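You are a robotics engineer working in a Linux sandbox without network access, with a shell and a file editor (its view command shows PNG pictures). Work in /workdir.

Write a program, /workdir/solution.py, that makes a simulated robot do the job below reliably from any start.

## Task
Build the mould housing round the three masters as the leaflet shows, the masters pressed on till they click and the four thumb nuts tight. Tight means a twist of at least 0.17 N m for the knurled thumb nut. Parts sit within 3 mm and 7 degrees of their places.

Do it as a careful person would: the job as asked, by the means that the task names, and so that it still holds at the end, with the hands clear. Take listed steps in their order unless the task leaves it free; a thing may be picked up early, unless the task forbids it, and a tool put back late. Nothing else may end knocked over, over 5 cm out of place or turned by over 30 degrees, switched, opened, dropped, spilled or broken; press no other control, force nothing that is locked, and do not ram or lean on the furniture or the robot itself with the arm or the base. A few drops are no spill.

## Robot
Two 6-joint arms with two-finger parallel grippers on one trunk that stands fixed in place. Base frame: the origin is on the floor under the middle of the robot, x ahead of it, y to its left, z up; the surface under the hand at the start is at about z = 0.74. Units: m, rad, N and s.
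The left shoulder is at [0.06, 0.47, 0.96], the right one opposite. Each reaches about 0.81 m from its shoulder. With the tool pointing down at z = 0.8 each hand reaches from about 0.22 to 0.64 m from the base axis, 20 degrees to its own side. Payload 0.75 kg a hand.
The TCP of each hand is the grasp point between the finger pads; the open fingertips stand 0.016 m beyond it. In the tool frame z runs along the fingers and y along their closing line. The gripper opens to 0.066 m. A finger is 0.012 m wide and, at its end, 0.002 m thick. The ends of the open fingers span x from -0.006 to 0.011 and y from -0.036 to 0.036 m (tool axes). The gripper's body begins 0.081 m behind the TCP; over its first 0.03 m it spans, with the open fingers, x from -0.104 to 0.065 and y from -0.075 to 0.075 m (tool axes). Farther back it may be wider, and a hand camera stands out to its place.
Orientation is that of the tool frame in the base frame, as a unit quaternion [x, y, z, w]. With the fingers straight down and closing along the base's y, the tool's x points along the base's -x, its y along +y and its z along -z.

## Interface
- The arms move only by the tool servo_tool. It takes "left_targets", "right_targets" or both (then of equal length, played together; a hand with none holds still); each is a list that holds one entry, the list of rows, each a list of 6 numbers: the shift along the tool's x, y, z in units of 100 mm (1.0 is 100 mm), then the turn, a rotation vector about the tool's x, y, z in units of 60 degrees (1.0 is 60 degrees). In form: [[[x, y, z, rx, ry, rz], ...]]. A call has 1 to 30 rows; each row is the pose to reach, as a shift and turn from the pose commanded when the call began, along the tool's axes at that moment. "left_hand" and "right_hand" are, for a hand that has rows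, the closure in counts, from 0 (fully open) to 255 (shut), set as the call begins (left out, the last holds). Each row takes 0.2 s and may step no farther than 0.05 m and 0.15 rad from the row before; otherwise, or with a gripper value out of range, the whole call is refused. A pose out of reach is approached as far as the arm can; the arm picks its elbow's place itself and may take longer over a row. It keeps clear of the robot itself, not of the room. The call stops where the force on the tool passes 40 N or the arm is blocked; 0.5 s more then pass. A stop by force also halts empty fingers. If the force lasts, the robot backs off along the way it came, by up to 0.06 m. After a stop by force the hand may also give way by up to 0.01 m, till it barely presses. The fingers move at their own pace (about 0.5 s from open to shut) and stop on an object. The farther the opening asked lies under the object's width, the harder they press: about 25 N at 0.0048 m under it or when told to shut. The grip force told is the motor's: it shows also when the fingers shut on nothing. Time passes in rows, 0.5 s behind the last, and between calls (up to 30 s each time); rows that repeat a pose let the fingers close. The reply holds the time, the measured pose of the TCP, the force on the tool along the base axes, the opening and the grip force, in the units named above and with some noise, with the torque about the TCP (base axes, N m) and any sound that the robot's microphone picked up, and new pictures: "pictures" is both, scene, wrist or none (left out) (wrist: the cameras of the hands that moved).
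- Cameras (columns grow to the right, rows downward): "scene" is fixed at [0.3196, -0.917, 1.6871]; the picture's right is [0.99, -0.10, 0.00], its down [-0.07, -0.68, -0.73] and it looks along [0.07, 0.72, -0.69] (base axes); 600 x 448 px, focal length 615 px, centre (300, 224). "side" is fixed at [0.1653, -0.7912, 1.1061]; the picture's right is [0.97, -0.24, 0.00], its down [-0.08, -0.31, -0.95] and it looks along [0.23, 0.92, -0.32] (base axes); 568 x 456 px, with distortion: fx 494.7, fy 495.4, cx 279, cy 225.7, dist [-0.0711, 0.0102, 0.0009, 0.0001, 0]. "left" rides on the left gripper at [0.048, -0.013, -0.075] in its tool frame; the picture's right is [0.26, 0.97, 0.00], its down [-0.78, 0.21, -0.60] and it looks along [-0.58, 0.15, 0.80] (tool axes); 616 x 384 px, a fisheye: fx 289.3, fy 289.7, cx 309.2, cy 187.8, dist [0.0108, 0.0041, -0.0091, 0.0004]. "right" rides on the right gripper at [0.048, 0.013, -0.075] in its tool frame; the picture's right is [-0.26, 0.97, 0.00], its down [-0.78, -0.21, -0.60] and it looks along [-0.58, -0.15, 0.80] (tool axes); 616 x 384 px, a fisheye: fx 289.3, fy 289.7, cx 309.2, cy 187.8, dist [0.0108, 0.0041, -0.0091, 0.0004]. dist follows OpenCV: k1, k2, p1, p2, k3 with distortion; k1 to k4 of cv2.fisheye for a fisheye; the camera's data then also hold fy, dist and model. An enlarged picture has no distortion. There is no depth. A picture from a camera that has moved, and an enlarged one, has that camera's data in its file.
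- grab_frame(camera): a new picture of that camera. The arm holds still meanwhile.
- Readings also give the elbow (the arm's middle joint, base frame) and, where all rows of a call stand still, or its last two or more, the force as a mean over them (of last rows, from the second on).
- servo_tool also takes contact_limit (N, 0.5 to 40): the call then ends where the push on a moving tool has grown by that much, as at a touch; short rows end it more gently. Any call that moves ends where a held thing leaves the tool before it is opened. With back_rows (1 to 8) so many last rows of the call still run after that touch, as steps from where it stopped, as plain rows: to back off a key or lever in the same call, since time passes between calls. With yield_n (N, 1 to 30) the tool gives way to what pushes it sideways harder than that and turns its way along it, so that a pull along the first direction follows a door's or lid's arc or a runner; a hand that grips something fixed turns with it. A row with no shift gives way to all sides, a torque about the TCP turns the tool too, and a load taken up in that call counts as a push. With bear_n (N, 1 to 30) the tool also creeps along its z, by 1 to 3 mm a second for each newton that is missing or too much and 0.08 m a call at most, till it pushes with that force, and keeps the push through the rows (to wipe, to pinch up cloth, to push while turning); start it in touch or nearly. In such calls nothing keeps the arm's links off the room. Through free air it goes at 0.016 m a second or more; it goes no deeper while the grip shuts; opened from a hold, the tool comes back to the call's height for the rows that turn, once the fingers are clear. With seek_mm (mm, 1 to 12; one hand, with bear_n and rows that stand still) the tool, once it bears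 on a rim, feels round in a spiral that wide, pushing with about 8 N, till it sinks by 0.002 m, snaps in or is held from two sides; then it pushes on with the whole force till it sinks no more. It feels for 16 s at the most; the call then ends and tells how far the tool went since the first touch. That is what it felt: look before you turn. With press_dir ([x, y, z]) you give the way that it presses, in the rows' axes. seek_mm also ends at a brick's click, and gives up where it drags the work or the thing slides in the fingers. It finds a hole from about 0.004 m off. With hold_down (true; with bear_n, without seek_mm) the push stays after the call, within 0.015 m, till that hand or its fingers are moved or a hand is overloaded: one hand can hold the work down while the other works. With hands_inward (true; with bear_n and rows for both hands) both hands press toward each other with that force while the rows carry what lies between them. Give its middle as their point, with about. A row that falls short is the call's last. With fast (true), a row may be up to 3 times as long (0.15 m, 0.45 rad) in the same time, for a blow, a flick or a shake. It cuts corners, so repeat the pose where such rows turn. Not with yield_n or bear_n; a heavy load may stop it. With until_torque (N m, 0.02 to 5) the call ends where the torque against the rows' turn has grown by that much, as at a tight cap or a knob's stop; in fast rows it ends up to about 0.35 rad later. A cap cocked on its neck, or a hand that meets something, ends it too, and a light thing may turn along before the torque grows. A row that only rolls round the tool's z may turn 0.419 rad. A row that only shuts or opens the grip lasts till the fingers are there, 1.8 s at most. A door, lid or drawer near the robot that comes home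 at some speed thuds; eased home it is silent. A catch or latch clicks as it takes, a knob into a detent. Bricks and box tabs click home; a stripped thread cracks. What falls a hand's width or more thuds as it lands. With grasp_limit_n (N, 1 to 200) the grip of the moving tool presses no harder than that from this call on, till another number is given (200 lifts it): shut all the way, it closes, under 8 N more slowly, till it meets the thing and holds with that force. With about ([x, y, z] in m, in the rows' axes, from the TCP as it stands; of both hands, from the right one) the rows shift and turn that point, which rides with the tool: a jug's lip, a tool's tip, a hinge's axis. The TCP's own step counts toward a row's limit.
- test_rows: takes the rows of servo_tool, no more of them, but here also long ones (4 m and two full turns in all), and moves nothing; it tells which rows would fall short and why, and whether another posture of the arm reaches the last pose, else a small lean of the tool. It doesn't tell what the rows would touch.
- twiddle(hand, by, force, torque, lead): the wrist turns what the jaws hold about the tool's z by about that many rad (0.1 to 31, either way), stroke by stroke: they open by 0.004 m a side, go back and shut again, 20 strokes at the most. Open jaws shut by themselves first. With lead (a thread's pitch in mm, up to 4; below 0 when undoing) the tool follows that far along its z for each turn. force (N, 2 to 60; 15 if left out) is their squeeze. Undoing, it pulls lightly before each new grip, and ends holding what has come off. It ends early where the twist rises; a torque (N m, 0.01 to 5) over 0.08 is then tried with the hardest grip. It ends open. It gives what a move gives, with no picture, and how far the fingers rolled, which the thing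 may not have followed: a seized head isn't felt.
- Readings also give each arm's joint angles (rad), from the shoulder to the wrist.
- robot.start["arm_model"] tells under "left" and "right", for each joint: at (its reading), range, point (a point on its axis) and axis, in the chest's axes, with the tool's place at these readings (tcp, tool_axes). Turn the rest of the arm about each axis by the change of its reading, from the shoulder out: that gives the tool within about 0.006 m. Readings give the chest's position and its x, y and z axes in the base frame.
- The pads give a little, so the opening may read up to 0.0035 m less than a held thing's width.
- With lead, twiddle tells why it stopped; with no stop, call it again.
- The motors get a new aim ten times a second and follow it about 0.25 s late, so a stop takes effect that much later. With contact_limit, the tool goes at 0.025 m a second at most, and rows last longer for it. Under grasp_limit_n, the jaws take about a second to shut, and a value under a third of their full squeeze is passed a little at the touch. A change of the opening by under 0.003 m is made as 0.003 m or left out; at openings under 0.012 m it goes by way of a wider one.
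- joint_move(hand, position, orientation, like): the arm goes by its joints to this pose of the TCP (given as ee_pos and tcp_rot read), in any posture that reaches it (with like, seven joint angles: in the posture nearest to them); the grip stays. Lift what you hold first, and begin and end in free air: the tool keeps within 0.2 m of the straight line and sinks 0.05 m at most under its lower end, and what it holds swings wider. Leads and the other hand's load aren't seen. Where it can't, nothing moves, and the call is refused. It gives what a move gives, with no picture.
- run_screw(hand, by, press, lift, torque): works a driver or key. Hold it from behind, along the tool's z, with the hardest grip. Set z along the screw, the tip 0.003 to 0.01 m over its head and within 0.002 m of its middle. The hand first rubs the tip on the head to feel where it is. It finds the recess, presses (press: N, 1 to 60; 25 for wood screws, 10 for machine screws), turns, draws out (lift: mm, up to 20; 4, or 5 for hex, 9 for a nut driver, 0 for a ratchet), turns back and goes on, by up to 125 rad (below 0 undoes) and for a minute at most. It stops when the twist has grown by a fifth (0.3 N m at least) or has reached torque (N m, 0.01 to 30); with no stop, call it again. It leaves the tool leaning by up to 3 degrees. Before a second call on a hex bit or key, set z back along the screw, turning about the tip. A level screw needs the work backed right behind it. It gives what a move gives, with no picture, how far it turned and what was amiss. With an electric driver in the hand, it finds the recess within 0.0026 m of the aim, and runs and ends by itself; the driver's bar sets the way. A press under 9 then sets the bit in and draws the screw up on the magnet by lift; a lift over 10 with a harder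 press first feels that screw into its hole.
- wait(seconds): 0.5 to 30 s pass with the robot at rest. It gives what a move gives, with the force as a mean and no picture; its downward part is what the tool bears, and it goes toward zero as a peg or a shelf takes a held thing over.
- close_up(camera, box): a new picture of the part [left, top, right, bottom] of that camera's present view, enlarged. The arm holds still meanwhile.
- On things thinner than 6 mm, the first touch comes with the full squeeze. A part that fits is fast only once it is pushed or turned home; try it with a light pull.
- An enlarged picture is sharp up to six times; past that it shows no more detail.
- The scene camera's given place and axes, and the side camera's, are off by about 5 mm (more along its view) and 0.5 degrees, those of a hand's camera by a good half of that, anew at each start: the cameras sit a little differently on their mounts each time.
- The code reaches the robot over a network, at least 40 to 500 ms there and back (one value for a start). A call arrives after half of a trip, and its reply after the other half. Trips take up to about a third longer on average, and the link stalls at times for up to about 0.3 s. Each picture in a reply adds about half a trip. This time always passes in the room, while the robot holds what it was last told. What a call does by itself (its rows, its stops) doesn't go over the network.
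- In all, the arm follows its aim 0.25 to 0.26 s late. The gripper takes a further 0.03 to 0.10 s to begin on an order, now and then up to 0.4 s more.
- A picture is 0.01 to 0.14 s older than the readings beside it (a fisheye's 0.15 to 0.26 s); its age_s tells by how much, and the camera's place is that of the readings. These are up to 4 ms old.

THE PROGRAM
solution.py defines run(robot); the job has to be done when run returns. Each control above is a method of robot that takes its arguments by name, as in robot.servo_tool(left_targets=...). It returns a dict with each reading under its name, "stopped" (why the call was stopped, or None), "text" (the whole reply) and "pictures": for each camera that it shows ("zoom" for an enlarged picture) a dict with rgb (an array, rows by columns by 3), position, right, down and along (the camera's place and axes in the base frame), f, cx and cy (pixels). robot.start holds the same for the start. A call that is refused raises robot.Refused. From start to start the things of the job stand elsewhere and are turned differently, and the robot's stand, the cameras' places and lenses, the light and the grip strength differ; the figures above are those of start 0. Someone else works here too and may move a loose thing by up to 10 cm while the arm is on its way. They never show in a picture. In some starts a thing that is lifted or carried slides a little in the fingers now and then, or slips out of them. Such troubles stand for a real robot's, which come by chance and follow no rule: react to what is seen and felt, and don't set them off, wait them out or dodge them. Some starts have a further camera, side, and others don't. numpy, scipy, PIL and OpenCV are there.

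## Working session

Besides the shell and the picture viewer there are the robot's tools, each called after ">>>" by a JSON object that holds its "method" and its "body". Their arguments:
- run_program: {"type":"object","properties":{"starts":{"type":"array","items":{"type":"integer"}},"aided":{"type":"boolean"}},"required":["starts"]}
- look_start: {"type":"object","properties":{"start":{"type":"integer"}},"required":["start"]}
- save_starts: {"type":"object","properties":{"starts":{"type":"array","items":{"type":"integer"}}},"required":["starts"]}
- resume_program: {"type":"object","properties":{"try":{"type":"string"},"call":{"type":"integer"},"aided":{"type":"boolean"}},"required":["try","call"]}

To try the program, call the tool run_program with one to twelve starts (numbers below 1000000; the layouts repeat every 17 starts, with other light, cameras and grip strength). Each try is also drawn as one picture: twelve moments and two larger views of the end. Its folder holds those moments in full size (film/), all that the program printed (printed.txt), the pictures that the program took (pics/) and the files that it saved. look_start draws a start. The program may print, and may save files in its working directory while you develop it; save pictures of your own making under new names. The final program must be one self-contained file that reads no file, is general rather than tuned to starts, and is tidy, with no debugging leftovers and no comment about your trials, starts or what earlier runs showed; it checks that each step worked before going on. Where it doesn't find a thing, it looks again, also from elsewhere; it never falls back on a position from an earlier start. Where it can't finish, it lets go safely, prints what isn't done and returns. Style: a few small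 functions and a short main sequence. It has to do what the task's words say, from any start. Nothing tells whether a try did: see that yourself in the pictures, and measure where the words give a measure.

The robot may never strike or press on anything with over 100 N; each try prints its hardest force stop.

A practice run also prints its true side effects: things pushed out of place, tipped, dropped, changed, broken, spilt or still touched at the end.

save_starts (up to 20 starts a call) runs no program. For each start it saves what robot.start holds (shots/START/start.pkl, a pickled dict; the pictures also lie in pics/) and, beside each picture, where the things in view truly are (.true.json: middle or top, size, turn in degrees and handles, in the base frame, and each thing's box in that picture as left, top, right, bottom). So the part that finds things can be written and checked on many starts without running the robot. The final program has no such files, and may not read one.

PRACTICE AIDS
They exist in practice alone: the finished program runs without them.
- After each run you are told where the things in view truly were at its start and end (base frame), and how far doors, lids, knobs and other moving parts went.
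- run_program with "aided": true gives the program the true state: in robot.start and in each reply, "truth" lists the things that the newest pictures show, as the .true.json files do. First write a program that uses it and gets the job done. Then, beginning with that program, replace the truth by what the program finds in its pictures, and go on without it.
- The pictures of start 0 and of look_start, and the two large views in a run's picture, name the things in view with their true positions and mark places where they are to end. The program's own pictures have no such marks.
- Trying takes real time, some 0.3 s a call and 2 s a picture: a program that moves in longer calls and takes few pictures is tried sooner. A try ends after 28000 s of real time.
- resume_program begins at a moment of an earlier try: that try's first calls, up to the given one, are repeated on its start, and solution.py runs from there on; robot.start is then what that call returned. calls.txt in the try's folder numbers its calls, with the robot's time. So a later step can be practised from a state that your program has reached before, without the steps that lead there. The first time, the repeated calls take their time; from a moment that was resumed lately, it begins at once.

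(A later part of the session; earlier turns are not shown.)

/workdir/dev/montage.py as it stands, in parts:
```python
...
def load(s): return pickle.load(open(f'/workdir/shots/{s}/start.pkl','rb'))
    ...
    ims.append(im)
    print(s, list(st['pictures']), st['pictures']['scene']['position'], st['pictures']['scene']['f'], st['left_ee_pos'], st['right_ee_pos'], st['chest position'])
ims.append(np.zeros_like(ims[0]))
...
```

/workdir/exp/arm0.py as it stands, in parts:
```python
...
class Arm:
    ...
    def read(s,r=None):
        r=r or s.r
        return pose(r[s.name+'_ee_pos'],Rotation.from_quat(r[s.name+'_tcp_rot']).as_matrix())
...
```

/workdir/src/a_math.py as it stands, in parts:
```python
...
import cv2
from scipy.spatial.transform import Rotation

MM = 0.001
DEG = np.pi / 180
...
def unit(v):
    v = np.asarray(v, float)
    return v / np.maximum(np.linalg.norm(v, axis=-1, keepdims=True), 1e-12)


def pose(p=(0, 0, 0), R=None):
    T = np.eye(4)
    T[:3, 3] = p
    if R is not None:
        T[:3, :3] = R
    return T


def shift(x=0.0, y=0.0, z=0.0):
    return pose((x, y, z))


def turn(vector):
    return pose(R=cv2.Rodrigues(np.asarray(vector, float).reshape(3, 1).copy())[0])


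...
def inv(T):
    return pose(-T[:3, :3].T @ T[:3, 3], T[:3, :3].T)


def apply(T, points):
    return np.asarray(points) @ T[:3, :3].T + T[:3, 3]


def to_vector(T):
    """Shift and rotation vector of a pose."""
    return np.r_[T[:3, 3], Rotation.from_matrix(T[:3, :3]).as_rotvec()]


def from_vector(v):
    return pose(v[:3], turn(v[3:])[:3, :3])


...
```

View /workdir/out/a.png

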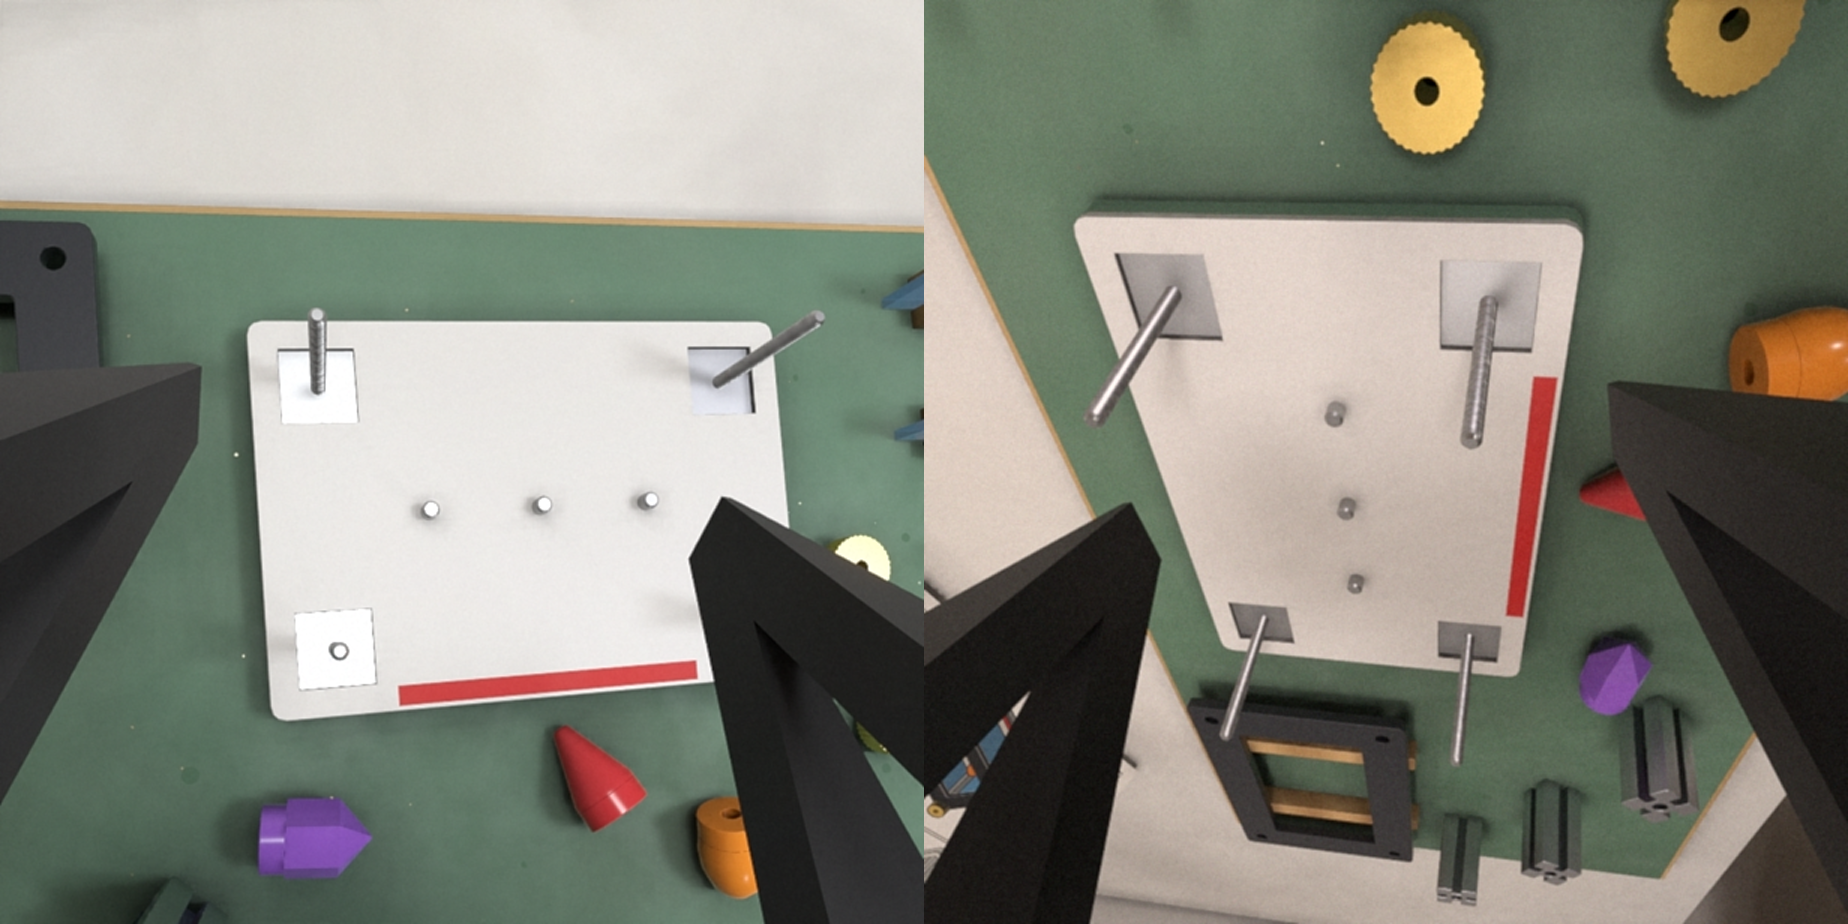

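```bash
cd /workdir; sed -i 's/^from scipy.spatial.transform import Rotation/from scipy.spatial import ConvexHull\nfrom scipy.spatial.transform import Rotation/' src/a_math.py
cat > src/b_shapes.py <<'E'


# ---------------------------------------------------------------- shapes

class Solid:
    """A convex body, kept as its bounding planes."""

    def __init__(self, points):
        hull = ConvexHull(points)
        self.planes = np.unique(hull.equations.round(6), axis=0)
        self.corners = hull.points[hull.vertices]
        self.middle = self.corners.mean(0)
        self.radius = np.linalg.norm(self.corners - self.middle, axis=1).max()

    def distance(self, points):
        return (points @ self.planes[:, :3].T + self.planes[:, 3]).max(-1)

    def hides(self, eye, points, grow):
        """Which of the points cannot be seen from the eye because of this body."""
        sight = points - eye
        to_middle = self.middle - eye
        along = np.clip(sight @ to_middle / (sight * sight).sum(1), 0, 1)
        near = np.linalg.norm(along[:, None] * sight - to_middle, axis=1) < self.radius + 2 * abs(grow)
        rate = sight[near] @ self.planes[:, :3].T
        rate[np.abs(rate) < 1e-12] = 1e-12
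        meet = (grow - self.planes[:, :3] @ eye - self.planes[:, 3]) / rate
        enter = np.where(rate < 0, meet, 0).max(1)
        near[near] = enter < np.minimum(np.where(rate > 0, meet, 1).min(1), 1)
        return near


EDGE = np.dtype([("at", float, 3), ("along", float, 3), ("face", float, 3), ("other", float, 3),
                 ("kind", int), ("tone", int)])
SMOOTH, CREASE, MARK = range(3)
TONES = ("any", "white", "red", "orange", "purple", "brass", "blue", "black")


def edge_points(starts, ends, faces, others, kind, tone, step):
    """Points strung along straight edges, each with the normals of the two faces that meet there."""
    length = np.linalg.norm(ends - starts, axis=1)
    count = np.where(length > 1e-6, np.maximum(np.round(length / step), 1), 0).astype(int)
    which = np.repeat(np.arange(len(count)), count)
    share = (np.arange(len(which)) - np.repeat(np.cumsum(count) - count, count) + 0.5) / count[which]
    edges = np.zeros(len(which), EDGE)
    edges["at"] = starts[which] + share[:, None] * (ends - starts)[which]
    edges["along"] = unit(ends - starts)[which]
    edges["face"], edges["other"] = faces[which], others[which]
    if kind is None:
        kind = np.where((edges["face"] * edges["other"]).sum(1) < 0.93, CREASE, SMOOTH)
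    edges["kind"], edges["tone"] = kind, TONES.index(tone)
    return edges


def loft(rings, tone="any", step=1.5 * MM, foot=True):
    """Edges of the closed surface through a stack of anticlockwise rings, the lowest first."""
    rings = np.asarray(rings, float)
    ahead = np.roll(rings, -1, 1)
    sides = unit(np.cross(ahead[1:] - rings[:-1], rings[1:] - ahead[:-1]))
    cap = np.broadcast_to([0, 0, 1.0], (1,) + rings.shape[1:])
    faces = np.concatenate([-cap, sides, cap])
    first = 0 if foot else 1
    around = [a[first:].reshape(-1, 3) for a in (rings, ahead, faces[1:], faces[:-1])]
    upward = [a.reshape(-1, 3) for a in (rings[:-1], rings[1:], sides, np.roll(sides, 1, 1))]
    return np.concatenate([edge_points(*lines, None, tone, step) for lines in (around, upward)])


def mark(ring, facing=1, tone="any", step=1.5 * MM):
    """Edges of a patch or an opening in a level face that looks up (1) or down (-1)."""
    ahead = np.roll(ring, -1, 0)
    normal = np.broadcast_to([0, 0, float(facing)], ring.shape)
    return edge_points(ring, ahead, normal, unit(np.cross(ahead - ring, [0, 0, 1.0])), MARK, tone, step)


def ring(outline, z, at=(0, 0)):
    """A level ring in metres from an outline, a height and a middle in millimetres."""
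    outline = np.asarray(outline, float) + at
    return np.c_[outline, np.full(len(outline), z)] * MM


def circle(radius, sides=36):
    angle = np.arange(sides) * 2 * np.pi / sides
    return radius * np.c_[np.cos(angle), np.sin(angle)]


def oblong(x, y, corner=0.0):
    """Outline of a rectangle with these half sizes and this corner radius."""
    signs = np.array([[1, 1], [-1, 1], [-1, -1], [1, -1]])
    if not corner:
        return signs * [x, y]
    arcs = [np.roll(circle(corner, 20), -5 * k, 0)[:6] for k in range(4)]
    return np.concatenate([sign * [x - corner, y - corner] + arc for sign, arc in zip(signs, arcs)])


def prism(outline, low, high, at=(0, 0)):
    return np.array([ring(outline, low, at), ring(outline, high, at)])


def lathe(profile, sides=36, at=(0, 0)):
    return np.array([ring(circle(radius, sides), z, at) for radius, z in profile])


class Shape:
    """Edges to be matched in pictures, and convex bodies for what hides or hits what."""

    def __init__(self, edges, bodies):
        self.edges = np.concatenate(edges) if edges else np.zeros(0, EDGE)
        self.solids = [Solid(np.reshape(points, (-1, 3))) for points in bodies]
        self.corners = np.concatenate([solid.corners for solid in self.solids])

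    def distance(self, points):
        return np.min([solid.distance(points) for solid in self.solids], 0)

    def hides(self, eye, points, grow):
        hidden = np.zeros(len(points), bool)
        for solid in self.solids:
            hidden |= solid.hides(eye, points, grow)
        return hidden
E
cat > src/c_vision.py <<'E'


# ---------------------------------------------------------------- pictures

class View:
    """A picture and its camera; T takes the camera's axes (right, down, along) to the base frame."""

    def __init__(self, picture):
        self.rgb = picture["rgb"]
        axes = np.c_[picture["right"], picture["down"], picture["along"]]
        self.T = pose(picture["position"], Rotation.from_matrix(axes).as_matrix())
        self.focal = np.array([picture["f"], picture.get("fy", picture["f"])])
        self.centre = np.array([picture["cx"], picture["cy"]]) - 0.5
        self.fisheye = picture.get("model") == "fisheye"
        self.dist = picture.get("dist", np.zeros(4))
        self.size = np.array(self.rgb.shape[1::-1])
        self.screens = []

    def bend(self, a):
        k = self.dist
        if self.fisheye:
            return a * (1 + a ** 2 * (k[0] + a ** 2 * (k[1] + a ** 2 * (k[2] + a ** 2 * k[3]))))
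        return a * (1 + a ** 2 * (k[0] + a ** 2 * k[1]))

    def project(self, points):
        """Pixels of points given in the camera's axes."""
        off = np.maximum(np.hypot(points[..., 0], points[..., 1]), 1e-9)
        if self.fisheye:
            a = np.minimum(np.arctan2(off, points[..., 2]), 1.4)
        else:
            a = np.minimum(off / np.maximum(points[..., 2], 1e-6), 1.7)
        return points[..., :2] * (self.bend(a) / off)[..., None] * self.focal + self.centre

    def pixels(self, points):
        return self.project(apply(inv(self.T), points))

    def rays(self, pixels):
        """Directions in the base frame in which these pixels look."""
        flat = (np.asarray(pixels, float) - self.centre) / self.focal
        bent = np.maximum(np.linalg.norm(flat, axis=-1, keepdims=True), 1e-9)
        a = bent
        for _ in range(5):
            a = a + bent - self.bend(a)
        a = a if self.fisheye else np.arctan(a)
        return np.concatenate([flat / bent * np.sin(a), np.cos(a)], -1) @ self.T[:3, :3].T

    def ground(self, pixels, height):
        """Where the pixels' rays meet a level plane."""
        rays = self.rays(pixels)
        return self.T[:3, 3] + rays * (height - self.T[2, 3]) / np.minimum(rays[..., 2:], -1e-3)

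    def inside(self, pixels, margin=3):
        return ((pixels > margin) & (pixels < self.size - 1 - margin)).all(-1)

    def sample(self, pixels, image=None):
        image = self.rgb if image is None else image
        grid = np.asarray(pixels, np.float32).reshape(len(pixels), -1, 2)
        colours = cv2.remap(image, grid, None, cv2.INTER_LINEAR, borderMode=cv2.BORDER_REPLICATE)
        return colours.reshape(pixels.shape[:-1] + image.shape[2:]).astype(np.float32)

    def clear(self, points, screens=(), grow=1.0 * MM):
        """Which points of the base frame are in the picture and not behind one of the screens."""
        seen = self.inside(self.pixels(points))
        for shape, T in list(screens) + self.screens:
            back = inv(T)
            seen[seen] = ~shape.hides(apply(back, self.T[:3, 3]), apply(back, points[seen]), grow)
        return seen


def tone_level(colours, tone):
    """How much of a tone the colours have, on about the scale of the grey levels."""
    r, g, b = np.moveaxis(colours, -1, 0)
    light = 40 + (r + g + b) / 3
    if tone == "white":
        return np.minimum(np.minimum(r, g), b)
    if tone == "black":
        return -1.5 * np.maximum(np.maximum(r, g), b)
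    excess = {"red": r - np.maximum(g, b), "orange": r - b, "purple": (r + b) / 2 - g,
              "brass": (r + g) / 2 - b, "blue": b - r}[tone]
    return 120 * excess / light


def visible_edges(view, shape, T, screens=(), limit=500):
    """The shape's edge points that show in the view, their pixels and their outward normals there."""
    edges, eye = shape.edges, apply(inv(T), view.T[:3, 3])
    sight = unit(eye - edges["at"])
    a, b = (sight * edges["face"]).sum(1), (sight * edges["other"]).sum(1)
    outline = (a > 0) != (b > 0)
    shows = np.choose(edges["kind"], [outline, (a > 0) | (b > 0), a > 0.1])
    shows &= np.abs((sight * edges["along"]).sum(1)) < 0.97
    edges, outline = edges[shows], outline[shows]
    shows = view.clear(apply(T, edges["at"]), screens)
    shows[shows] = ~shape.hides(eye, edges["at"][shows], -0.15 * MM)
    keep = np.flatnonzero(shows)[::int(shows.sum() // limit) + 1]
    edges = edges[keep]
    edges["tone"][~outline[keep] & (edges["kind"] == CREASE) & (edges["tone"] != 1)] = 0
    local = inv(view.T) @ T
    at = view.project(apply(local, edges["at"]))
    normal = unit(view.project(apply(local, edges["at"] + 0.1 * MM * edges["along"])) - at) @ [[0, -1], [1, 0]]
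    outward = np.where((edges["kind"] == MARK)[:, None] | (edges["tone"] == 1)[:, None],
                       edges["other"], edges["face"] + edges["other"])
    outward = view.project(apply(local, edges["at"] + 0.1 * MM * outward)) - at
    return edges, at, normal * np.where((outward * normal).sum(1) < 0, -1, 1)[:, None]


def edge_strength(view, edges, at, normal, reach):
    """Contrast across each edge point, for every pixel from -reach to reach along its normal."""
    steps = np.arange(-reach - 1, reach + 2)
    line = at[:, None] + steps[:, None] * normal[:, None]
    side = normal[:, None, ::-1] * [1, -1]
    colours = sum(view.sample(line + k * side) for k in (-1.5, 0, 1.5)) / 3
    strength = np.linalg.norm(colours[:, 2:] - colours[:, :-2], axis=2) / np.sqrt(3)
    for tone in set(edges["tone"]) - {0}:
        mine = edges["tone"] == tone
        level = tone_level(colours[mine], TONES[tone])
        strength[mine] = np.maximum(level[:, :-2] - level[:, 2:], 0)
    return strength * view.inside(line[:, 1:-1], 1)


def edge_peaks(strength, count=4):
    """Offsets and weights of the strongest steps in each row."""
    left, mid, right = strength[:, :-2], strength[:, 1:-1], strength[:, 2:]
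    height = np.where((mid > left) & (mid >= right) & (mid > 4), mid, 0)
    offset = np.arange(mid.shape[1]) - mid.shape[1] // 2 + 0.5 * (right - left) / np.maximum(2 * mid - left - right, 1e-3)
    best = np.argsort(-height, 1)[:, :count]
    height = np.take_along_axis(height, best, 1)
    return np.take_along_axis(offset, best, 1), height ** 2 / (height ** 2 + 15 ** 2)


def edge_rates(view, T, points, normal):
    """How far the edge points move along their normals for each small motion of the pose."""
    local = inv(view.T) @ T
    at = view.project(apply(local, points))
    moves = [np.broadcast_to(axis, points.shape) for axis in np.eye(3)] + [np.cross(axis, points) for axis in np.eye(3)]
    moved = view.project(apply(local, points + 1e-5 * np.array(moves)))
    return ((moved - at) * normal).sum(2).T / 1e-5


class Fit:
    """A pose found in pictures: support is the share of the edge points that were seen where expected."""

    def __init__(self, T, support=0.0, count=0, information=None):
        self.T, self.support, self.count, self.information = T, support, count, information


def fit_pose(views, shape, T, spread, screens=(), reaches=(14, 7, 4)):
    """Refine a shape's pose on its edges; spread is the doubt (6 x 6 covariance) in its own axes."""
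    prior, expected = np.linalg.inv(spread), T
    for reach in reaches:
        rates, offsets, weights = [], [], []
        for view in views:
            edges, at, normal = visible_edges(view, shape, T, screens)
            if len(edges):
                offset, weight = edge_peaks(edge_strength(view, edges, at, normal, reach))
                rates.append(edge_rates(view, T, edges["at"], normal))
                offsets.append(offset)
                weights.append(weight)
        if sum(map(len, rates)) < 12:
            return Fit(expected, information=prior)
        rates, offsets, weights = map(np.concatenate, (rates, offsets, weights))
        drift, step = to_vector(inv(expected) @ T), np.zeros(6)
        for width in np.geomspace(reach / 2.5, max(reach / 8, 0.6), 7):
            miss = offsets - (rates @ step)[:, None]
            share = weights * np.exp(-0.5 * (miss / width) ** 2)
            share /= share.sum(1, keepdims=True) + 0.1
            trust = share.sum(1) / (2.5 * width) ** 2
            information = rates.T @ (rates * trust[:, None])
            pull = rates.T @ (share * offsets).sum(1) / (2.5 * width) ** 2
            step = np.linalg.solve(information + prior, pull - prior @ drift)
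        T = T @ from_vector(step)
    support = (weights * np.exp(-0.5 * (offsets - (rates @ step)[:, None]) ** 2)).max(1).mean()
    return Fit(T, support, len(rates), information)


def doubt(shift_mm, turn_deg):
    """Covariance of a pose from its standard deviations, one for all axes or one for each."""
    return np.diag(np.r_[np.ones(3) * shift_mm * MM, np.ones(3) * turn_deg * DEG] ** 2)
E
cat > dev/common.py <<'E'
import sys, pickle, glob, json
def load_src(*files,g=None):
    g=g if g is not None else {}
    for f in files: exec(compile(open('/workdir/'+f).read(),f,'exec'),g)
    return g
import numpy as np, cv2
np.set_printoptions(precision=3,suppress=True,linewidth=200)
def draw(g,view,items,scale=1.5,screens=()):
    im=cv2.resize(view.rgb[...,::-1],None,fx=scale,fy=scale,interpolation=cv2.INTER_CUBIC)
    for k,(shape,T) in enumerate(items):
        e,at,n=g['visible_edges'](view,shape,T,screens,limit=3000)
        for p in (at+0.5)*scale-0.5: cv2.circle(im,(int(p[0]*16),int(p[1]*16)),12,[(255,0,255),(0,255,255),(255,255,0)][k%3],-1,cv2.LINE_AA,4)
    return im
def grid(ims,cols):
    ims=list(ims); H=max(i.shape[0] for i in ims); W=max(i.shape[1] for i in ims)
    ims=[np.pad(i,((0,H-i.shape[0]),(0,W-i.shape[1]),(0,0))) for i in ims]
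    while len(ims)%cols: ims.append(np.zeros_like(ims[0]))
    return np.vstack([np.hstack(ims[i:i+cols]) for i in range(0,len(ims),cols)])
E
cat > dev/plate0.py <<'E'
from common import *
load_src('src/a_math.py','src/b_shapes.py','src/c_vision.py',g=globals())
P0=dict(hx=65,hy=95,rc=5,sx=-60.5,sw=3,sl=50,pk=12.5,px=45,py=75,sr=2.5,sh=62,peg=36,pr=3,ph=6,stx=45,sty=75,bx=0,by=0)
def plate(p):
    E=[mark(ring(oblong(p['hx'],p['hy'],p['rc']),0),1,'white',3*MM), mark(ring(oblong(p['sw'],p['sl']),0,(p['sx'],0)),1,'red',3*MM)]
    B=[prism(oblong(p['hx'],p['hy']),-10,0)]
    for a in (1,-1):
        for b in (1,-1):
            E.append(mark(ring(oblong(p['pk'],p['pk']),0,(a*p['px'],b*p['py'])),1,'any',3*MM))
            at=(a*p['stx'],b*p['sty'])
            E.append(loft(lathe([(p['sr'],0),(p['sr'],p['sh']-1.5),(p['sr']-1.2,p['sh'])],20,at),step=3*MM,foot=False))
            B.append(lathe([(p['sr'],0),(p['sr'],p['sh']-1)],8,at))
    for b in (-1,0,1):
        E.append(loft(lathe([(p['pr'],0),(p['pr'],p['ph']-1),(p['pr']-1,p['ph'])],20,(0,b*p['peg']))))
        B.append(lathe([(p['pr'],0),(p['pr'],p['ph']-1)],8,(0,b*p['peg'])))
    return Shape(E,B)
def coarse(view,shape,T,rng=70):
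    # exhaustive image shift + roll on a white mask outline
    best=None
    im=cv2.GaussianBlur(view.rgb.astype(np.float32),(0,0),3)
    L=[tone_level(im,t) for t in ('white','red')]
    G=[np.dstack([cv2.Sobel(l,cv2.CV_32F,1,0)/8,cv2.Sobel(l,cv2.CV_32F,0,1)/8]) for l in L]
    for roll in np.arange(-8,9,2)*DEG:
      for dz in (-.06,0,.06):
        loc=inv(view.T)@T; d=unit(loc[:3,3])
        Tt=view.T@pose(loc[:3,3]*dz)@turn(d*roll)@loc
        e,at,n=visible_edges(view,shape,Tt)
        sh=np.stack(np.meshgrid(np.arange(-rng,rng+1,4),np.arange(-rng,rng+1,4)),-1).reshape(-1,2)
        sc=0
        for k in (0,1):
            m=e['tone']==k+1
            if m.sum()==0: continue
            p=at[m][None]+sh[:,None]
            g=view.sample(p,G[k]); sc=sc+(np.clip(-(g*n[m]).sum(-1),0,6)*view.inside(p)).sum(1)
        i=np.argmax(sc)
        if best is None or sc[i]>best[0]: best=(sc[i],Tt,sh[i])
    _,Tt,s=best
    c=view.pixels(Tt[:3,3]); a,b=view.rays(np.array([c,c+s]))
    o=view.T[:3,3]
    return pose(o)@turn(np.cross(a,b))@pose(-o)@Tt
if __name__=='__main__':
    S=plate(P0); out={}
    for s in (0,2,10,5):
        st,log=pickle.load(open(f'/workdir/runs/005_start{s}/log.pkl','rb'))
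        fr=[t for t in st['truth'] if 'frame' in t['name']][0]['centre']
        T0=shift(fr[0]-.025,fr[1]-.22,.761); ims=[]; res=[]
        for l in log:
            v=View(l['zoom']); T=coarse(v,S,T0)
            f=fit_pose([v],S,T,doubt(20,8),reaches=(24,14,7,4))
            res.append(f.T); ims.append(draw(globals(),v,[(S,f.T)],1))
            if s==0: print(l['arm'],round(f.support,2),f.count,to_vector(inv(T0)@f.T)*([1000]*3+[1/DEG]*3))
        out[s]=res
        if s==0: cv2.imwrite('/workdir/out/a.png',grid(ims[::8],3))
    pickle.dump(out,open('/workdir/out/plate0.pkl','wb'))
E
cd dev; time python3 plate0.py
```

```text
left 0.39 418 [-23.754 -17.609  15.689  -4.124   0.438  -0.049]
left 0.4 439 [-11.109  -6.326  12.942  -1.566   0.287   1.463]
left 0.34 418 [ -9.642 -15.911  15.242   0.998   0.049   0.365]
left 0.46 438 [-7.703 -8.155 13.407 -1.071  0.455  1.076]
left 0.38 436 [-9.482 -5.497 13.097 -1.523  0.418  1.931]
left 0.41 424 [-20.501 -14.526  19.705  -0.47    1.647   0.192]
left 0.34 431 [-12.939  -4.719  13.283  -1.61    0.991   0.03 ]
left 0.41 435 [-12.641  -8.797  14.905  -0.917  -1.105   1.264]
left 0.42 439 [-20.376  -7.147  17.567  -0.888   1.325  -0.07 ]
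left 0.37 416 [-17.268  -9.269  15.668   0.354   0.864   0.798]
left 0.38 425 [-19.976  -9.987  13.917  -0.715  -1.178   1.315]
left 0.37 439 [-20.396 -10.172  11.897  -1.474  -2.099   1.51 ]
left 0.31 421 [-21.067 -12.481  12.853  -1.194  -1.659   0.891]
left 0.23 418 [-21.281 -17.734   6.957  -9.771   0.816  -1.827]
left 0.28 433 [-21.053 -14.918   2.052  -0.215  -0.821   0.75 ]
left 0.25 443 [-18.104 -23.851 -14.318  -7.677   2.168   0.204]
left 0.29 379 [-19.709 -14.314  13.335   1.271   5.587   0.969]
left 0.21 435 [-16.593 -24.267 -19.985  -6.86   -1.14    0.062]
left 0.26 421 [-21.187 -22.486  -7.609  -4.056   2.156   0.999]
left 0.39 415 [-17.702 -17.395  15.777  -2.28    0.508   0.83 ]
left 0.35 421 [-21.154 -15.898  15.843  -3.769   0.287   0.174]
left 0.37 432 [-23.542 -18.75   11.795  -2.356  -0.397  -0.473]
right 0.27 420 [-15.9    -1.994   4.794  -0.083   3.173  -2.124]
right 0.38 421 [-11.036  -3.718   9.09    1.589   2.698  -2.686]
right 0.35 442 [-20.058  -6.308   0.518   1.282   1.154  -2.289]
right 0.43 434 [ -8.648 -12.614  10.601   1.7     2.071  -2.933]
right 0.39 441 [-11.041  -8.964   9.653   1.952   1.933  -2.56 ]
right 0.35 438 [-11.694  -7.472   7.268   1.219   2.102  -2.765]
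right 0.42 435 [-10.547 -11.824   8.155   1.446   1.988  -3.049]
right 0.43 437 [ -9.714 -13.014   9.881   0.931   2.024  -3.114]
right 0.47 442 [-12.696 -10.932   7.803   1.571   0.938  -2.948]
right 0.45 429 [ -8.452 -18.527  -1.915   1.258   0.633  -3.36 ]
right 0.43 438 [-11.405 -13.396   7.091   1.383   0.795  -3.172]
right 0.16 427 [-14.15   15.905   7.019   3.966  -0.551  -2.773]
right 0.39 441 [-15.516 -11.761   3.808   0.749   0.192  -3.701]
right 0.33 423 [-17.034 -10.286   6.699  -0.139   1.051  -3.315]
right 0.37 423 [-16.176 -12.828   7.292   0.19    2.873  -3.216]
right 0.23 422 [-16.337 -10.659  -8.397   6.017   1.593  -1.879]
right 0.4 435 [-17.319 -14.461  -6.431   2.319  -0.271  -2.574]
right 0.35 444 [-21.89   -8.368   6.207   0.836   1.679  -2.806]
right 0.44 425 [-16.893 -10.769   8.568   0.35    3.095  -2.938]
right 0.36 441 [-22.499 -10.112   1.588   3.058   1.232  -2.204]
right 0.41 436 [-17.897 -14.448 -10.586   2.174   0.049  -2.587]
right 0.34 437 [-19.74  -12.705  -7.234   3.001   0.415  -1.878]
real	0m53.016s
user	0m54.625s
sys	0m1.424s
```

View /workdir/out/a.png

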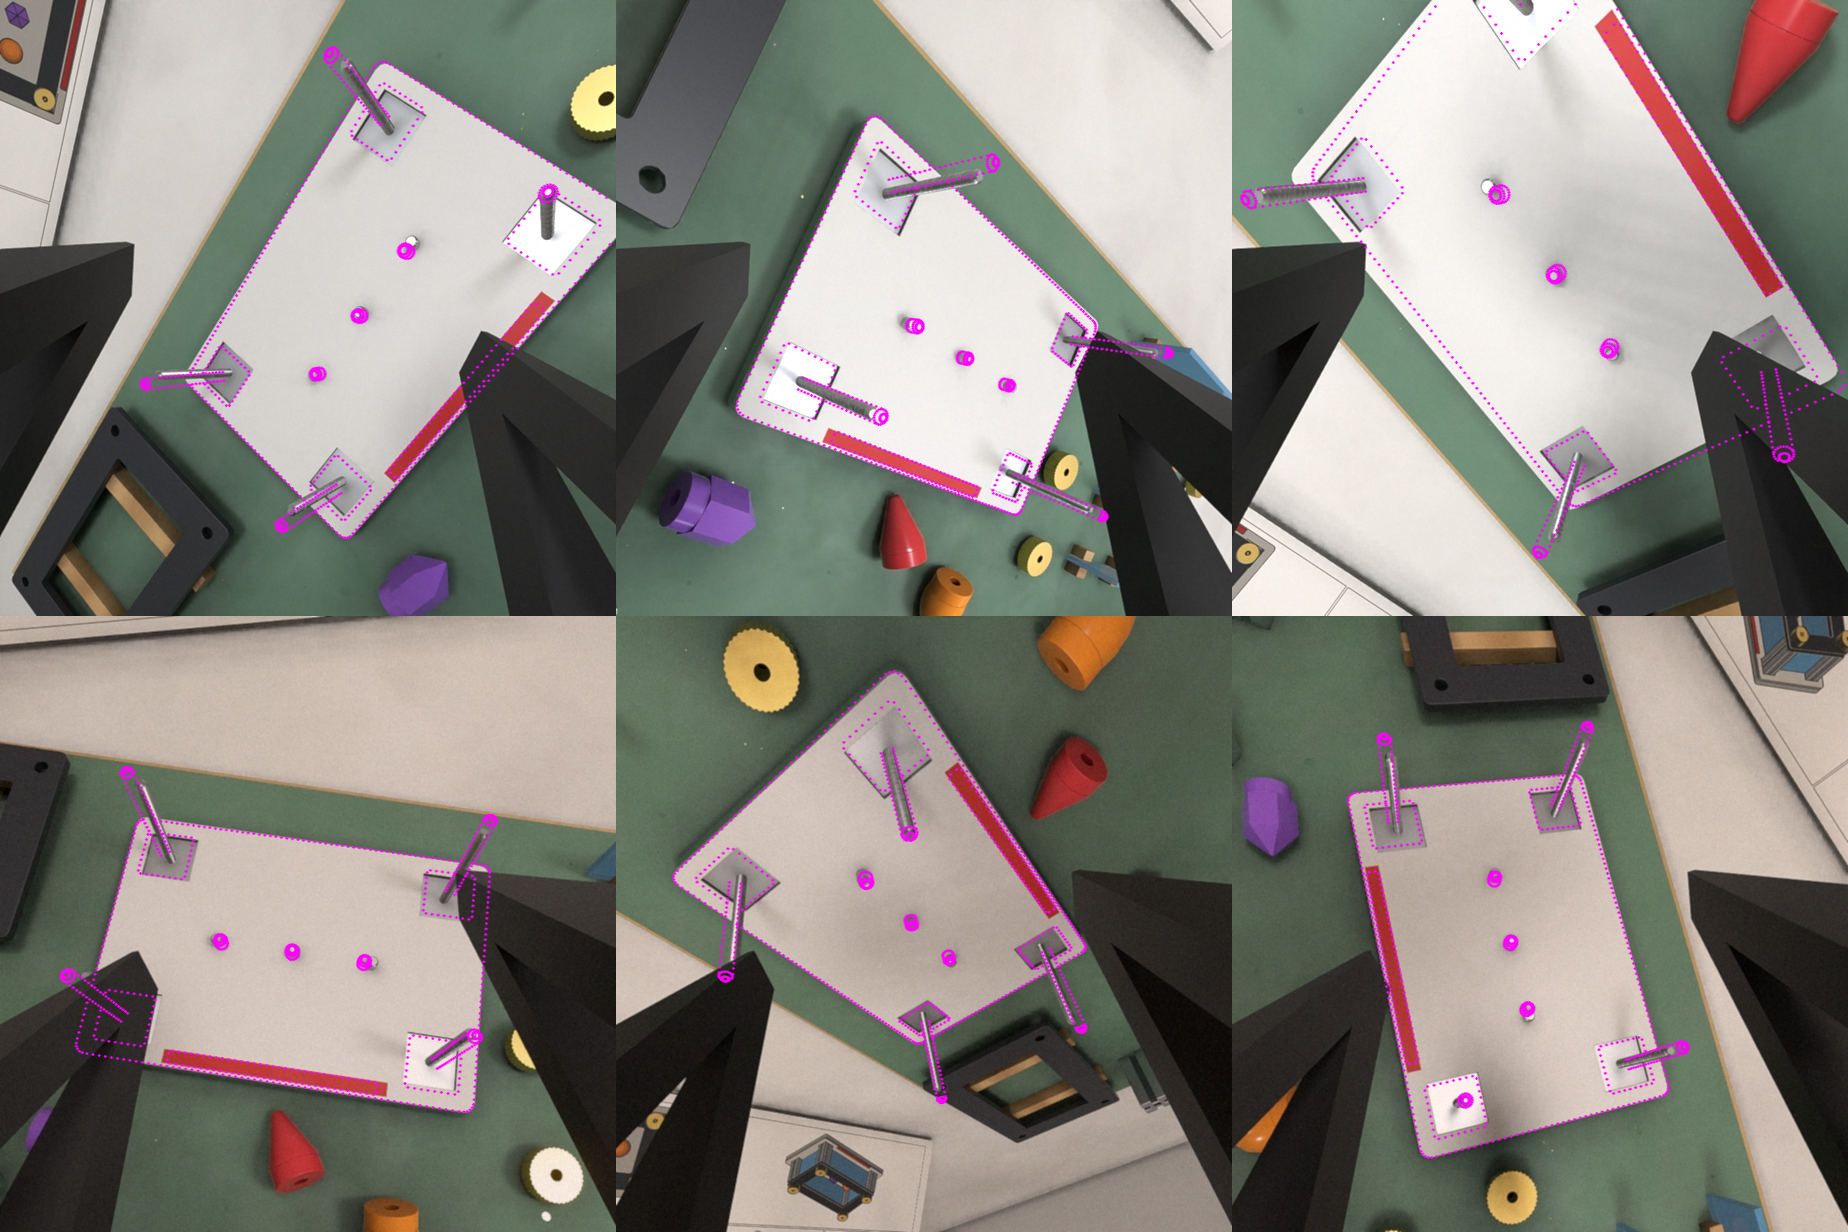

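```bash
cd /workdir/dev; cat > ba.py <<'E'
from common import *
from scipy.spatial import cKDTree
def bundle(g,builder,P,free,obs,schedule=((14,4),(10,2.5),(7,1.5),(5,1),(4,.7),(4,.7)),pose_sd=(20,8),quiet=False,tie=None):
    """obs: list of [views, T, screens]; refines P[free] and every T"""
    ve,es,ep,er,apply,inv,fv=[g[k] for k in 'visible_edges edge_strength edge_peaks edge_rates apply inv from_vector'.split()]
    P=dict(P); n=len(free)
    for reach,width in schedule:
        S=builder(P); D=[]
        for k in free:
            for eps in (1e-3,-1e-3):
                Q=dict(P); Q[k]+=eps; e=builder(Q).edges
                if len(e)==len(S.edges): break
            D.append((e['at']-S.edges['at'])/eps if len(e)==len(S.edges) else 0*S.edges['at'])
        D=np.array(D); tree=cKDTree(S.edges['at']); data=[]
        for o in obs:
            A=[];B=[];O=[];W=[]
            for v in o[0]:
                e,at,nm=ve(v,S,o[1],o[2] if len(o)>2 else (),limit=1500)
                if len(e)<5: continue
                idx=tree.query(e['at'])[1]; loc=inv(v.T)@o[1]
                off,w=ep(es(v,e,at,nm,reach))
                A.append(er(v,o[1],e['at'],nm)); O.append(off); W.append(w)
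                B.append(((v.project(apply(loc,e['at']+D[:,idx]*1e-2))-at)*nm).sum(2).T/1e-2)
            data.append([np.concatenate(x) for x in (A,B,O,W)]+[np.zeros(6)] if A else None)
        dp=np.zeros(n); pr=np.linalg.inv(g['doubt'](*pose_sd))
        for it in range(6):
            H=np.eye(n)*1e-2; b=np.zeros(n); keep=[]; sup=[]
            for d in data:
                if d is None: keep.append(None); sup.append(0); continue
                A,B,O,W,x=d
                miss=O-(A@x+B@dp)[:,None]; s=W*np.exp(-.5*(miss/width)**2); sup.append((W*np.exp(-.5*miss**2)).max(1).mean()); s/=s.sum(1,keepdims=True)+.1
                t=s.sum(1); y=(s*O).sum(1)
                Hxx=A.T@(A*t[:,None])+pr; Hxp=A.T@(B*t[:,None]); Hi=np.linalg.inv(Hxx)
                H+=B.T@(B*t[:,None])-Hxp.T@Hi@Hxp; b+=B.T@y-Hxp.T@Hi@(A.T@y); keep.append((Hi,Hxp,A.T@y))
            dp=np.linalg.solve(H,b)
            for d,k in zip(data,keep):
                if d is not None: d[4]=k[0]@(k[2]-k[1]@dp)
        for k,d in zip(free,dp): P[k]+=d
        for o,d in zip(obs,data):
            if d is not None: o[1]=o[1]@fv(d[4])
        if not quiet: print(round(np.mean(sup),3),{k:round(float(P[k]),2) for k in free})
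    return P,sup
E
cat > plate1.py <<'E'
from plate0 import *
from ba import bundle
st,log=pickle.load(open('/workdir/runs/005_start0/log.pkl','rb'))
Ts=pickle.load(open('/workdir/out/plate0.pkl','rb'))[0]
P=dict(P0); P.update(hx=64,hy=94,px=43.5,py=73.5,stx=43.5,sty=73.5,sh=58,sx=-59.5,sl=48)
def build(p):
    p=dict(p); p['sty']=p['stx']+30; return plate(p)
obs=[[[View(l['zoom'])],T] for l,T in zip(log,Ts)]
free='hx hy rc sx sw sl pk px py sr sh peg pr ph stx'.split()
P,sup=bundle(globals(),build,P,free,obs,schedule=((20,6),(14,4),(14,3),(10,2.5),(7,1.5),(5,1),(4,.7),(4,.7)))
print(np.array(sup))
S=build(P)
cv2.imwrite('/workdir/out/a.png',grid([draw(globals(),o[0][0],[(S,o[1])],1.5) for o in obs[16::16]],2))
E
time python3 plate1.py
```

```text
0.418 {'hx': 66.65, 'hy': 96.5, 'rc': 6.11, 'sx': -61.82, 'sw': 3.38, 'sl': 53.37, 'pk': 12.36, 'px': 44.52, 'py': 74.28, 'sr': 0.61, 'sh': 56.0, 'peg': 38.51, 'pr': 0.69, 'ph': 3.76, 'stx': 44.23}
0.484 {'hx': 67.69, 'hy': 97.83, 'rc': 5.55, 'sx': -62.6, 'sw': 3.35, 'sl': 54.87, 'pk': 12.61, 'px': 45.04, 'py': 75.15, 'sr': 0.35, 'sh': 56.7, 'peg': 38.55, 'pr': 0.72, 'ph': 3.91, 'stx': 44.94}
0.512 {'hx': 67.8, 'hy': 98.06, 'rc': 5.3, 'sx': -62.62, 'sw': 3.29, 'sl': 55.08, 'pk': 12.68, 'px': 45.11, 'py': 75.32, 'sr': 0.31, 'sh': 56.84, 'peg': 38.26, 'pr': 0.93, 'ph': 4.03, 'stx': 45.15}
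0.524 {'hx': 67.82, 'hy': 98.13, 'rc': 5.29, 'sx': -62.63, 'sw': 3.27, 'sl': 55.13, 'pk': 12.71, 'px': 45.13, 'py': 75.39, 'sr': 0.27, 'sh': 56.74, 'peg': 38.16, 'pr': 1.17, 'ph': 4.25, 'stx': 45.32}
0.549 {'hx': 67.55, 'hy': 97.78, 'rc': 5.23, 'sx': -62.4, 'sw': 3.22, 'sl': 54.94, 'pk': 12.77, 'px': 44.98, 'py': 75.15, 'sr': 0.2, 'sh': 56.37, 'peg': 37.98, 'pr': 1.36, 'ph': 4.01, 'stx': 45.18}
0.577 {'hx': 67.06, 'hy': 97.13, 'rc': 5.25, 'sx': -61.98, 'sw': 3.2, 'sl': 54.6, 'pk': 12.75, 'px': 44.67, 'py': 74.69, 'sr': 0.09, 'sh': 55.9, 'peg': 37.85, 'pr': 1.42, 'ph': 3.81, 'stx': 44.84}
0.59 {'hx': 66.83, 'hy': 96.81, 'rc': 5.27, 'sx': -61.79, 'sw': 3.19, 'sl': 54.37, 'pk': 12.75, 'px': 44.53, 'py': 74.45, 'sr': 0.02, 'sh': 55.79, 'peg': 37.77, 'pr': 1.3, 'ph': 3.66, 'stx': 44.68}
0.594 {'hx': 66.79, 'hy': 96.76, 'rc': 5.28, 'sx': -61.76, 'sw': 3.18, 'sl': 54.3, 'pk': 12.74, 'px': 44.51, 'py': 74.42, 'sr': 0.0, 'sh': 55.93, 'peg': 37.74, 'pr': 1.2, 'ph': 3.61, 'stx': 44.64}
[0.649 0.594 0.503 0.631 0.556 0.549 0.656 0.618 0.656 0.556 0.5   0.543 0.522 0.485 0.633 0.393 0.573 0.53  0.643 0.613 0.628 0.645 0.561 0.531 0.562 0.689 0.679 0.594 0.696 0.715 0.73  0.713 0.693
 0.203 0.673 0.59  0.617 0.547 0.65  0.589 0.699 0.552 0.609 0.567]
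real	0m3.410s
user	0m3.507s
sys	0m0.100s
```

View /workdir/out/a.png

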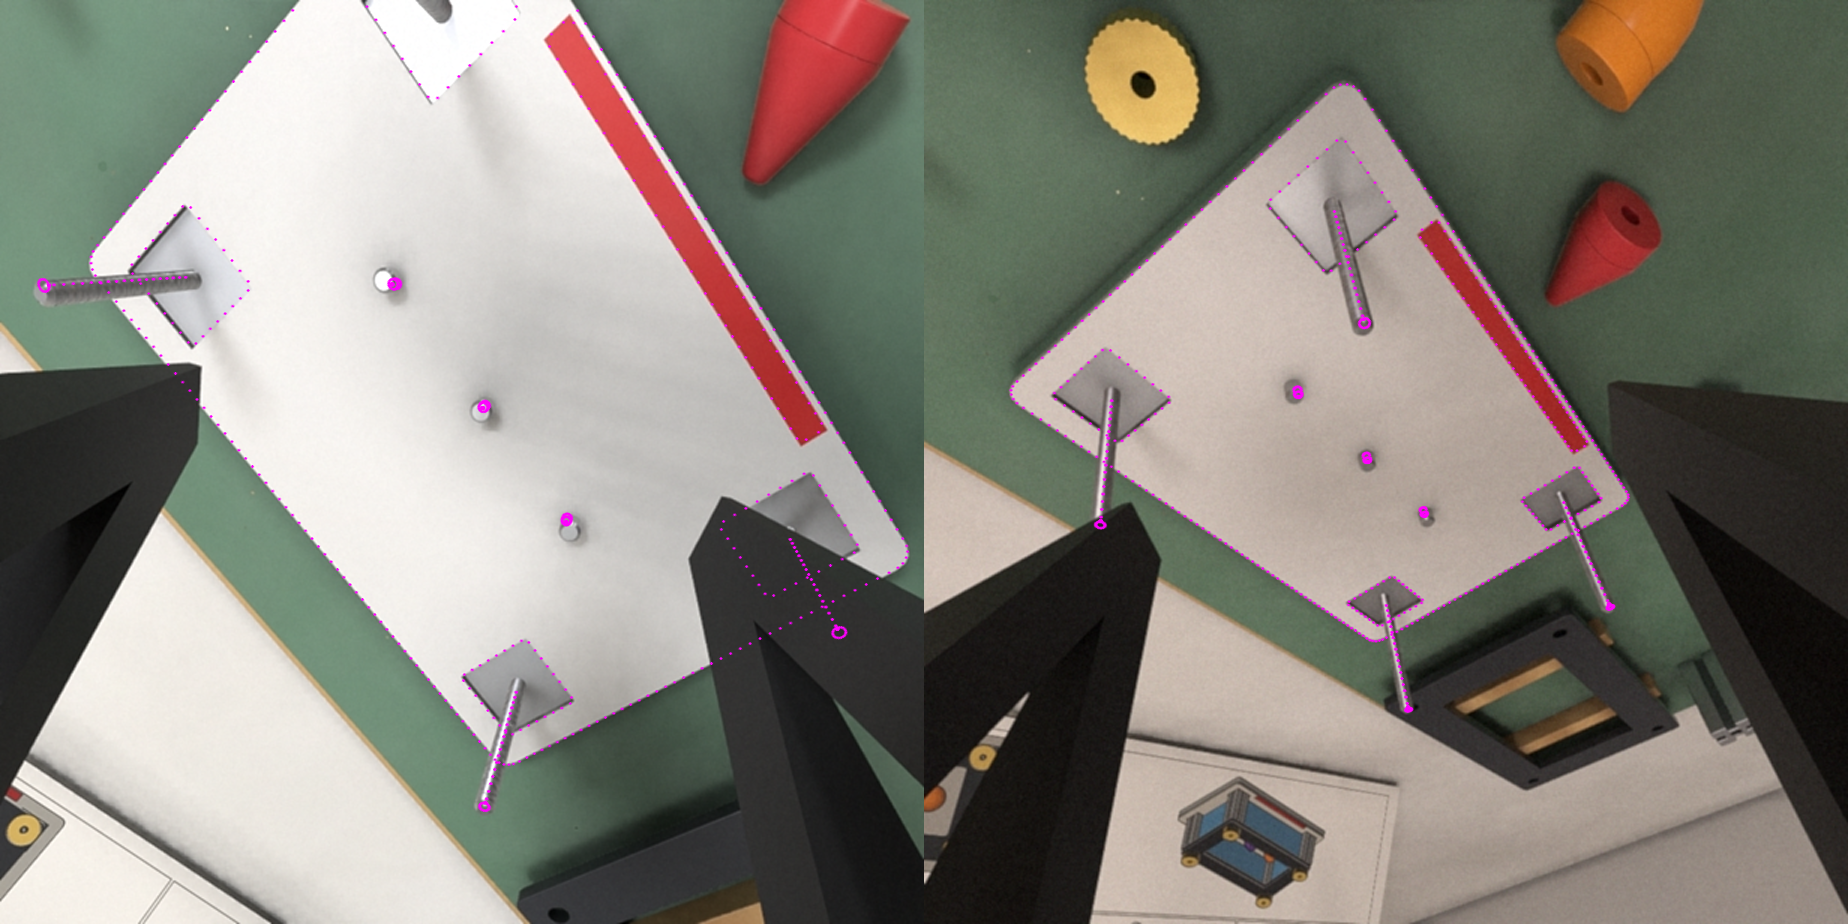

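```bash
cd /workdir/dev; cat > plate1.py <<'E'
from plate0 import *
from ba import bundle
P=dict(P0); P.update(hx=67.4,hy=97.5,px=45,py=75,stx=45,sty=75,sh=57,sx=-62.3,sl=54.8,sw=3.2,pk=12.85,peg=38,ph=6)
S=plate(P); obs=[]; key=[]
for s in (0,2,10,5):
    st,log=pickle.load(open(f'/workdir/runs/005_start{s}/log.pkl','rb'))
    Ts=pickle.load(open('/workdir/out/plate0.pkl','rb'))[s]
    for i,(l,T) in enumerate(zip(log,Ts)):
        v=View(l['zoom']); T=coarse(v,S,T,20)
        f=fit_pose([v],S,T,doubt(20,8),reaches=(24,14,10,7,4,4))
        obs.append([[v],f.T]); key.append((s,i))
free='hx hy rc sx sw sl pk px py sr sh peg pr ph stx'.split()
P,sup=bundle(globals(),plate,P,free,obs,schedule=((4,1),(4,1),(4,.7),(4,.7),(4,.7)))
print(np.array(sup).round(2))
S=plate(P)
pickle.dump((P,{k:(o[1],u) for k,o,u in zip(key,obs,sup)}),open('/workdir/out/plate1.pkl','wb'))
cv2.imwrite('/workdir/out/a.png',grid([draw(globals(),o[0][0],[(S,o[1])],1.5) for o in obs[16:44:16]],2))
E
time python3 plate1.py
```

```text
0.68 {'hx': 67.48, 'hy': 97.48, 'rc': 5.25, 'sx': -62.46, 'sw': 3.25, 'sl': 54.76, 'pk': 12.84, 'px': 44.98, 'py': 74.96, 'sr': 2.5, 'sh': 57.28, 'peg': 39.41, 'pr': 2.94, 'ph': 6.19, 'stx': 45.0}
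0.711 {'hx': 67.5, 'hy': 97.48, 'rc': 5.26, 'sx': -62.47, 'sw': 3.25, 'sl': 54.76, 'pk': 12.85, 'px': 44.99, 'py': 74.97, 'sr': 2.49, 'sh': 57.31, 'peg': 40.0, 'pr': 3.04, 'ph': 6.22, 'stx': 45.0}
0.714 {'hx': 67.51, 'hy': 97.49, 'rc': 5.27, 'sx': -62.48, 'sw': 3.25, 'sl': 54.76, 'pk': 12.88, 'px': 44.99, 'py': 74.98, 'sr': 2.52, 'sh': 57.31, 'peg': 40.01, 'pr': 3.07, 'ph': 6.21, 'stx': 45.03}
0.715 {'hx': 67.51, 'hy': 97.49, 'rc': 5.27, 'sx': -62.49, 'sw': 3.25, 'sl': 54.77, 'pk': 12.88, 'px': 45.0, 'py': 74.98, 'sr': 2.52, 'sh': 57.31, 'peg': 40.02, 'pr': 3.07, 'ph': 6.2, 'stx': 45.03}
0.715 {'hx': 67.51, 'hy': 97.49, 'rc': 5.27, 'sx': -62.49, 'sw': 3.25, 'sl': 54.76, 'pk': 12.88, 'px': 45.0, 'py': 74.98, 'sr': 2.52, 'sh': 57.31, 'peg': 40.02, 'pr': 3.07, 'ph': 6.2, 'stx': 45.03}
[0.75 0.76 0.67 0.78 0.7  0.68 0.78 0.75 0.78 0.77 0.69 0.72 0.62 0.67 0.72 0.27 0.67 0.26 0.71 0.71 0.73 0.74 0.68 0.6  0.65 0.74 0.74 0.73 0.75 0.76 0.78 0.74 0.75 0.45 0.74 0.66 0.68 0.65 0.73
 0.67 0.77 0.68 0.7  0.68 0.74 0.8  0.64 0.71 0.67 0.68 0.75 0.76 0.78 0.73 0.66 0.72 0.65 0.62 0.74 0.63 0.66 0.21 0.73 0.74 0.74 0.73 0.73 0.72 0.7  0.74 0.75 0.77 0.73 0.77 0.79 0.77 0.75 0.78
 0.71 0.73 0.72 0.72 0.75 0.79 0.76 0.73 0.73 0.79 0.72 0.68 0.72 0.67 0.72 0.76 0.74 0.72 0.73 0.66 0.61 0.61 0.71 0.74 0.68 0.66 0.7  0.61 0.67 0.68 0.72 0.72 0.78 0.78 0.76 0.77 0.8  0.82 0.82
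 0.78 0.82 0.83 0.83 0.78 0.76 0.7  0.36 0.76 0.81 0.83 0.79 0.81 0.8  0.87 0.79 0.81 0.68 0.77 0.75 0.71 0.79 0.78 0.82 0.75 0.69 0.72 0.65 0.69 0.73 0.72 0.66 0.69 0.73 0.12 0.77 0.76 0.68 0.63
 0.69 0.78 0.79 0.73 0.78 0.8  0.82 0.8  0.78 0.68 0.72 0.68 0.76 0.65 0.73 0.68 0.81 0.66 0.74 0.74]
real	0m21.918s
user	0m21.445s
sys	0m0.658s
```

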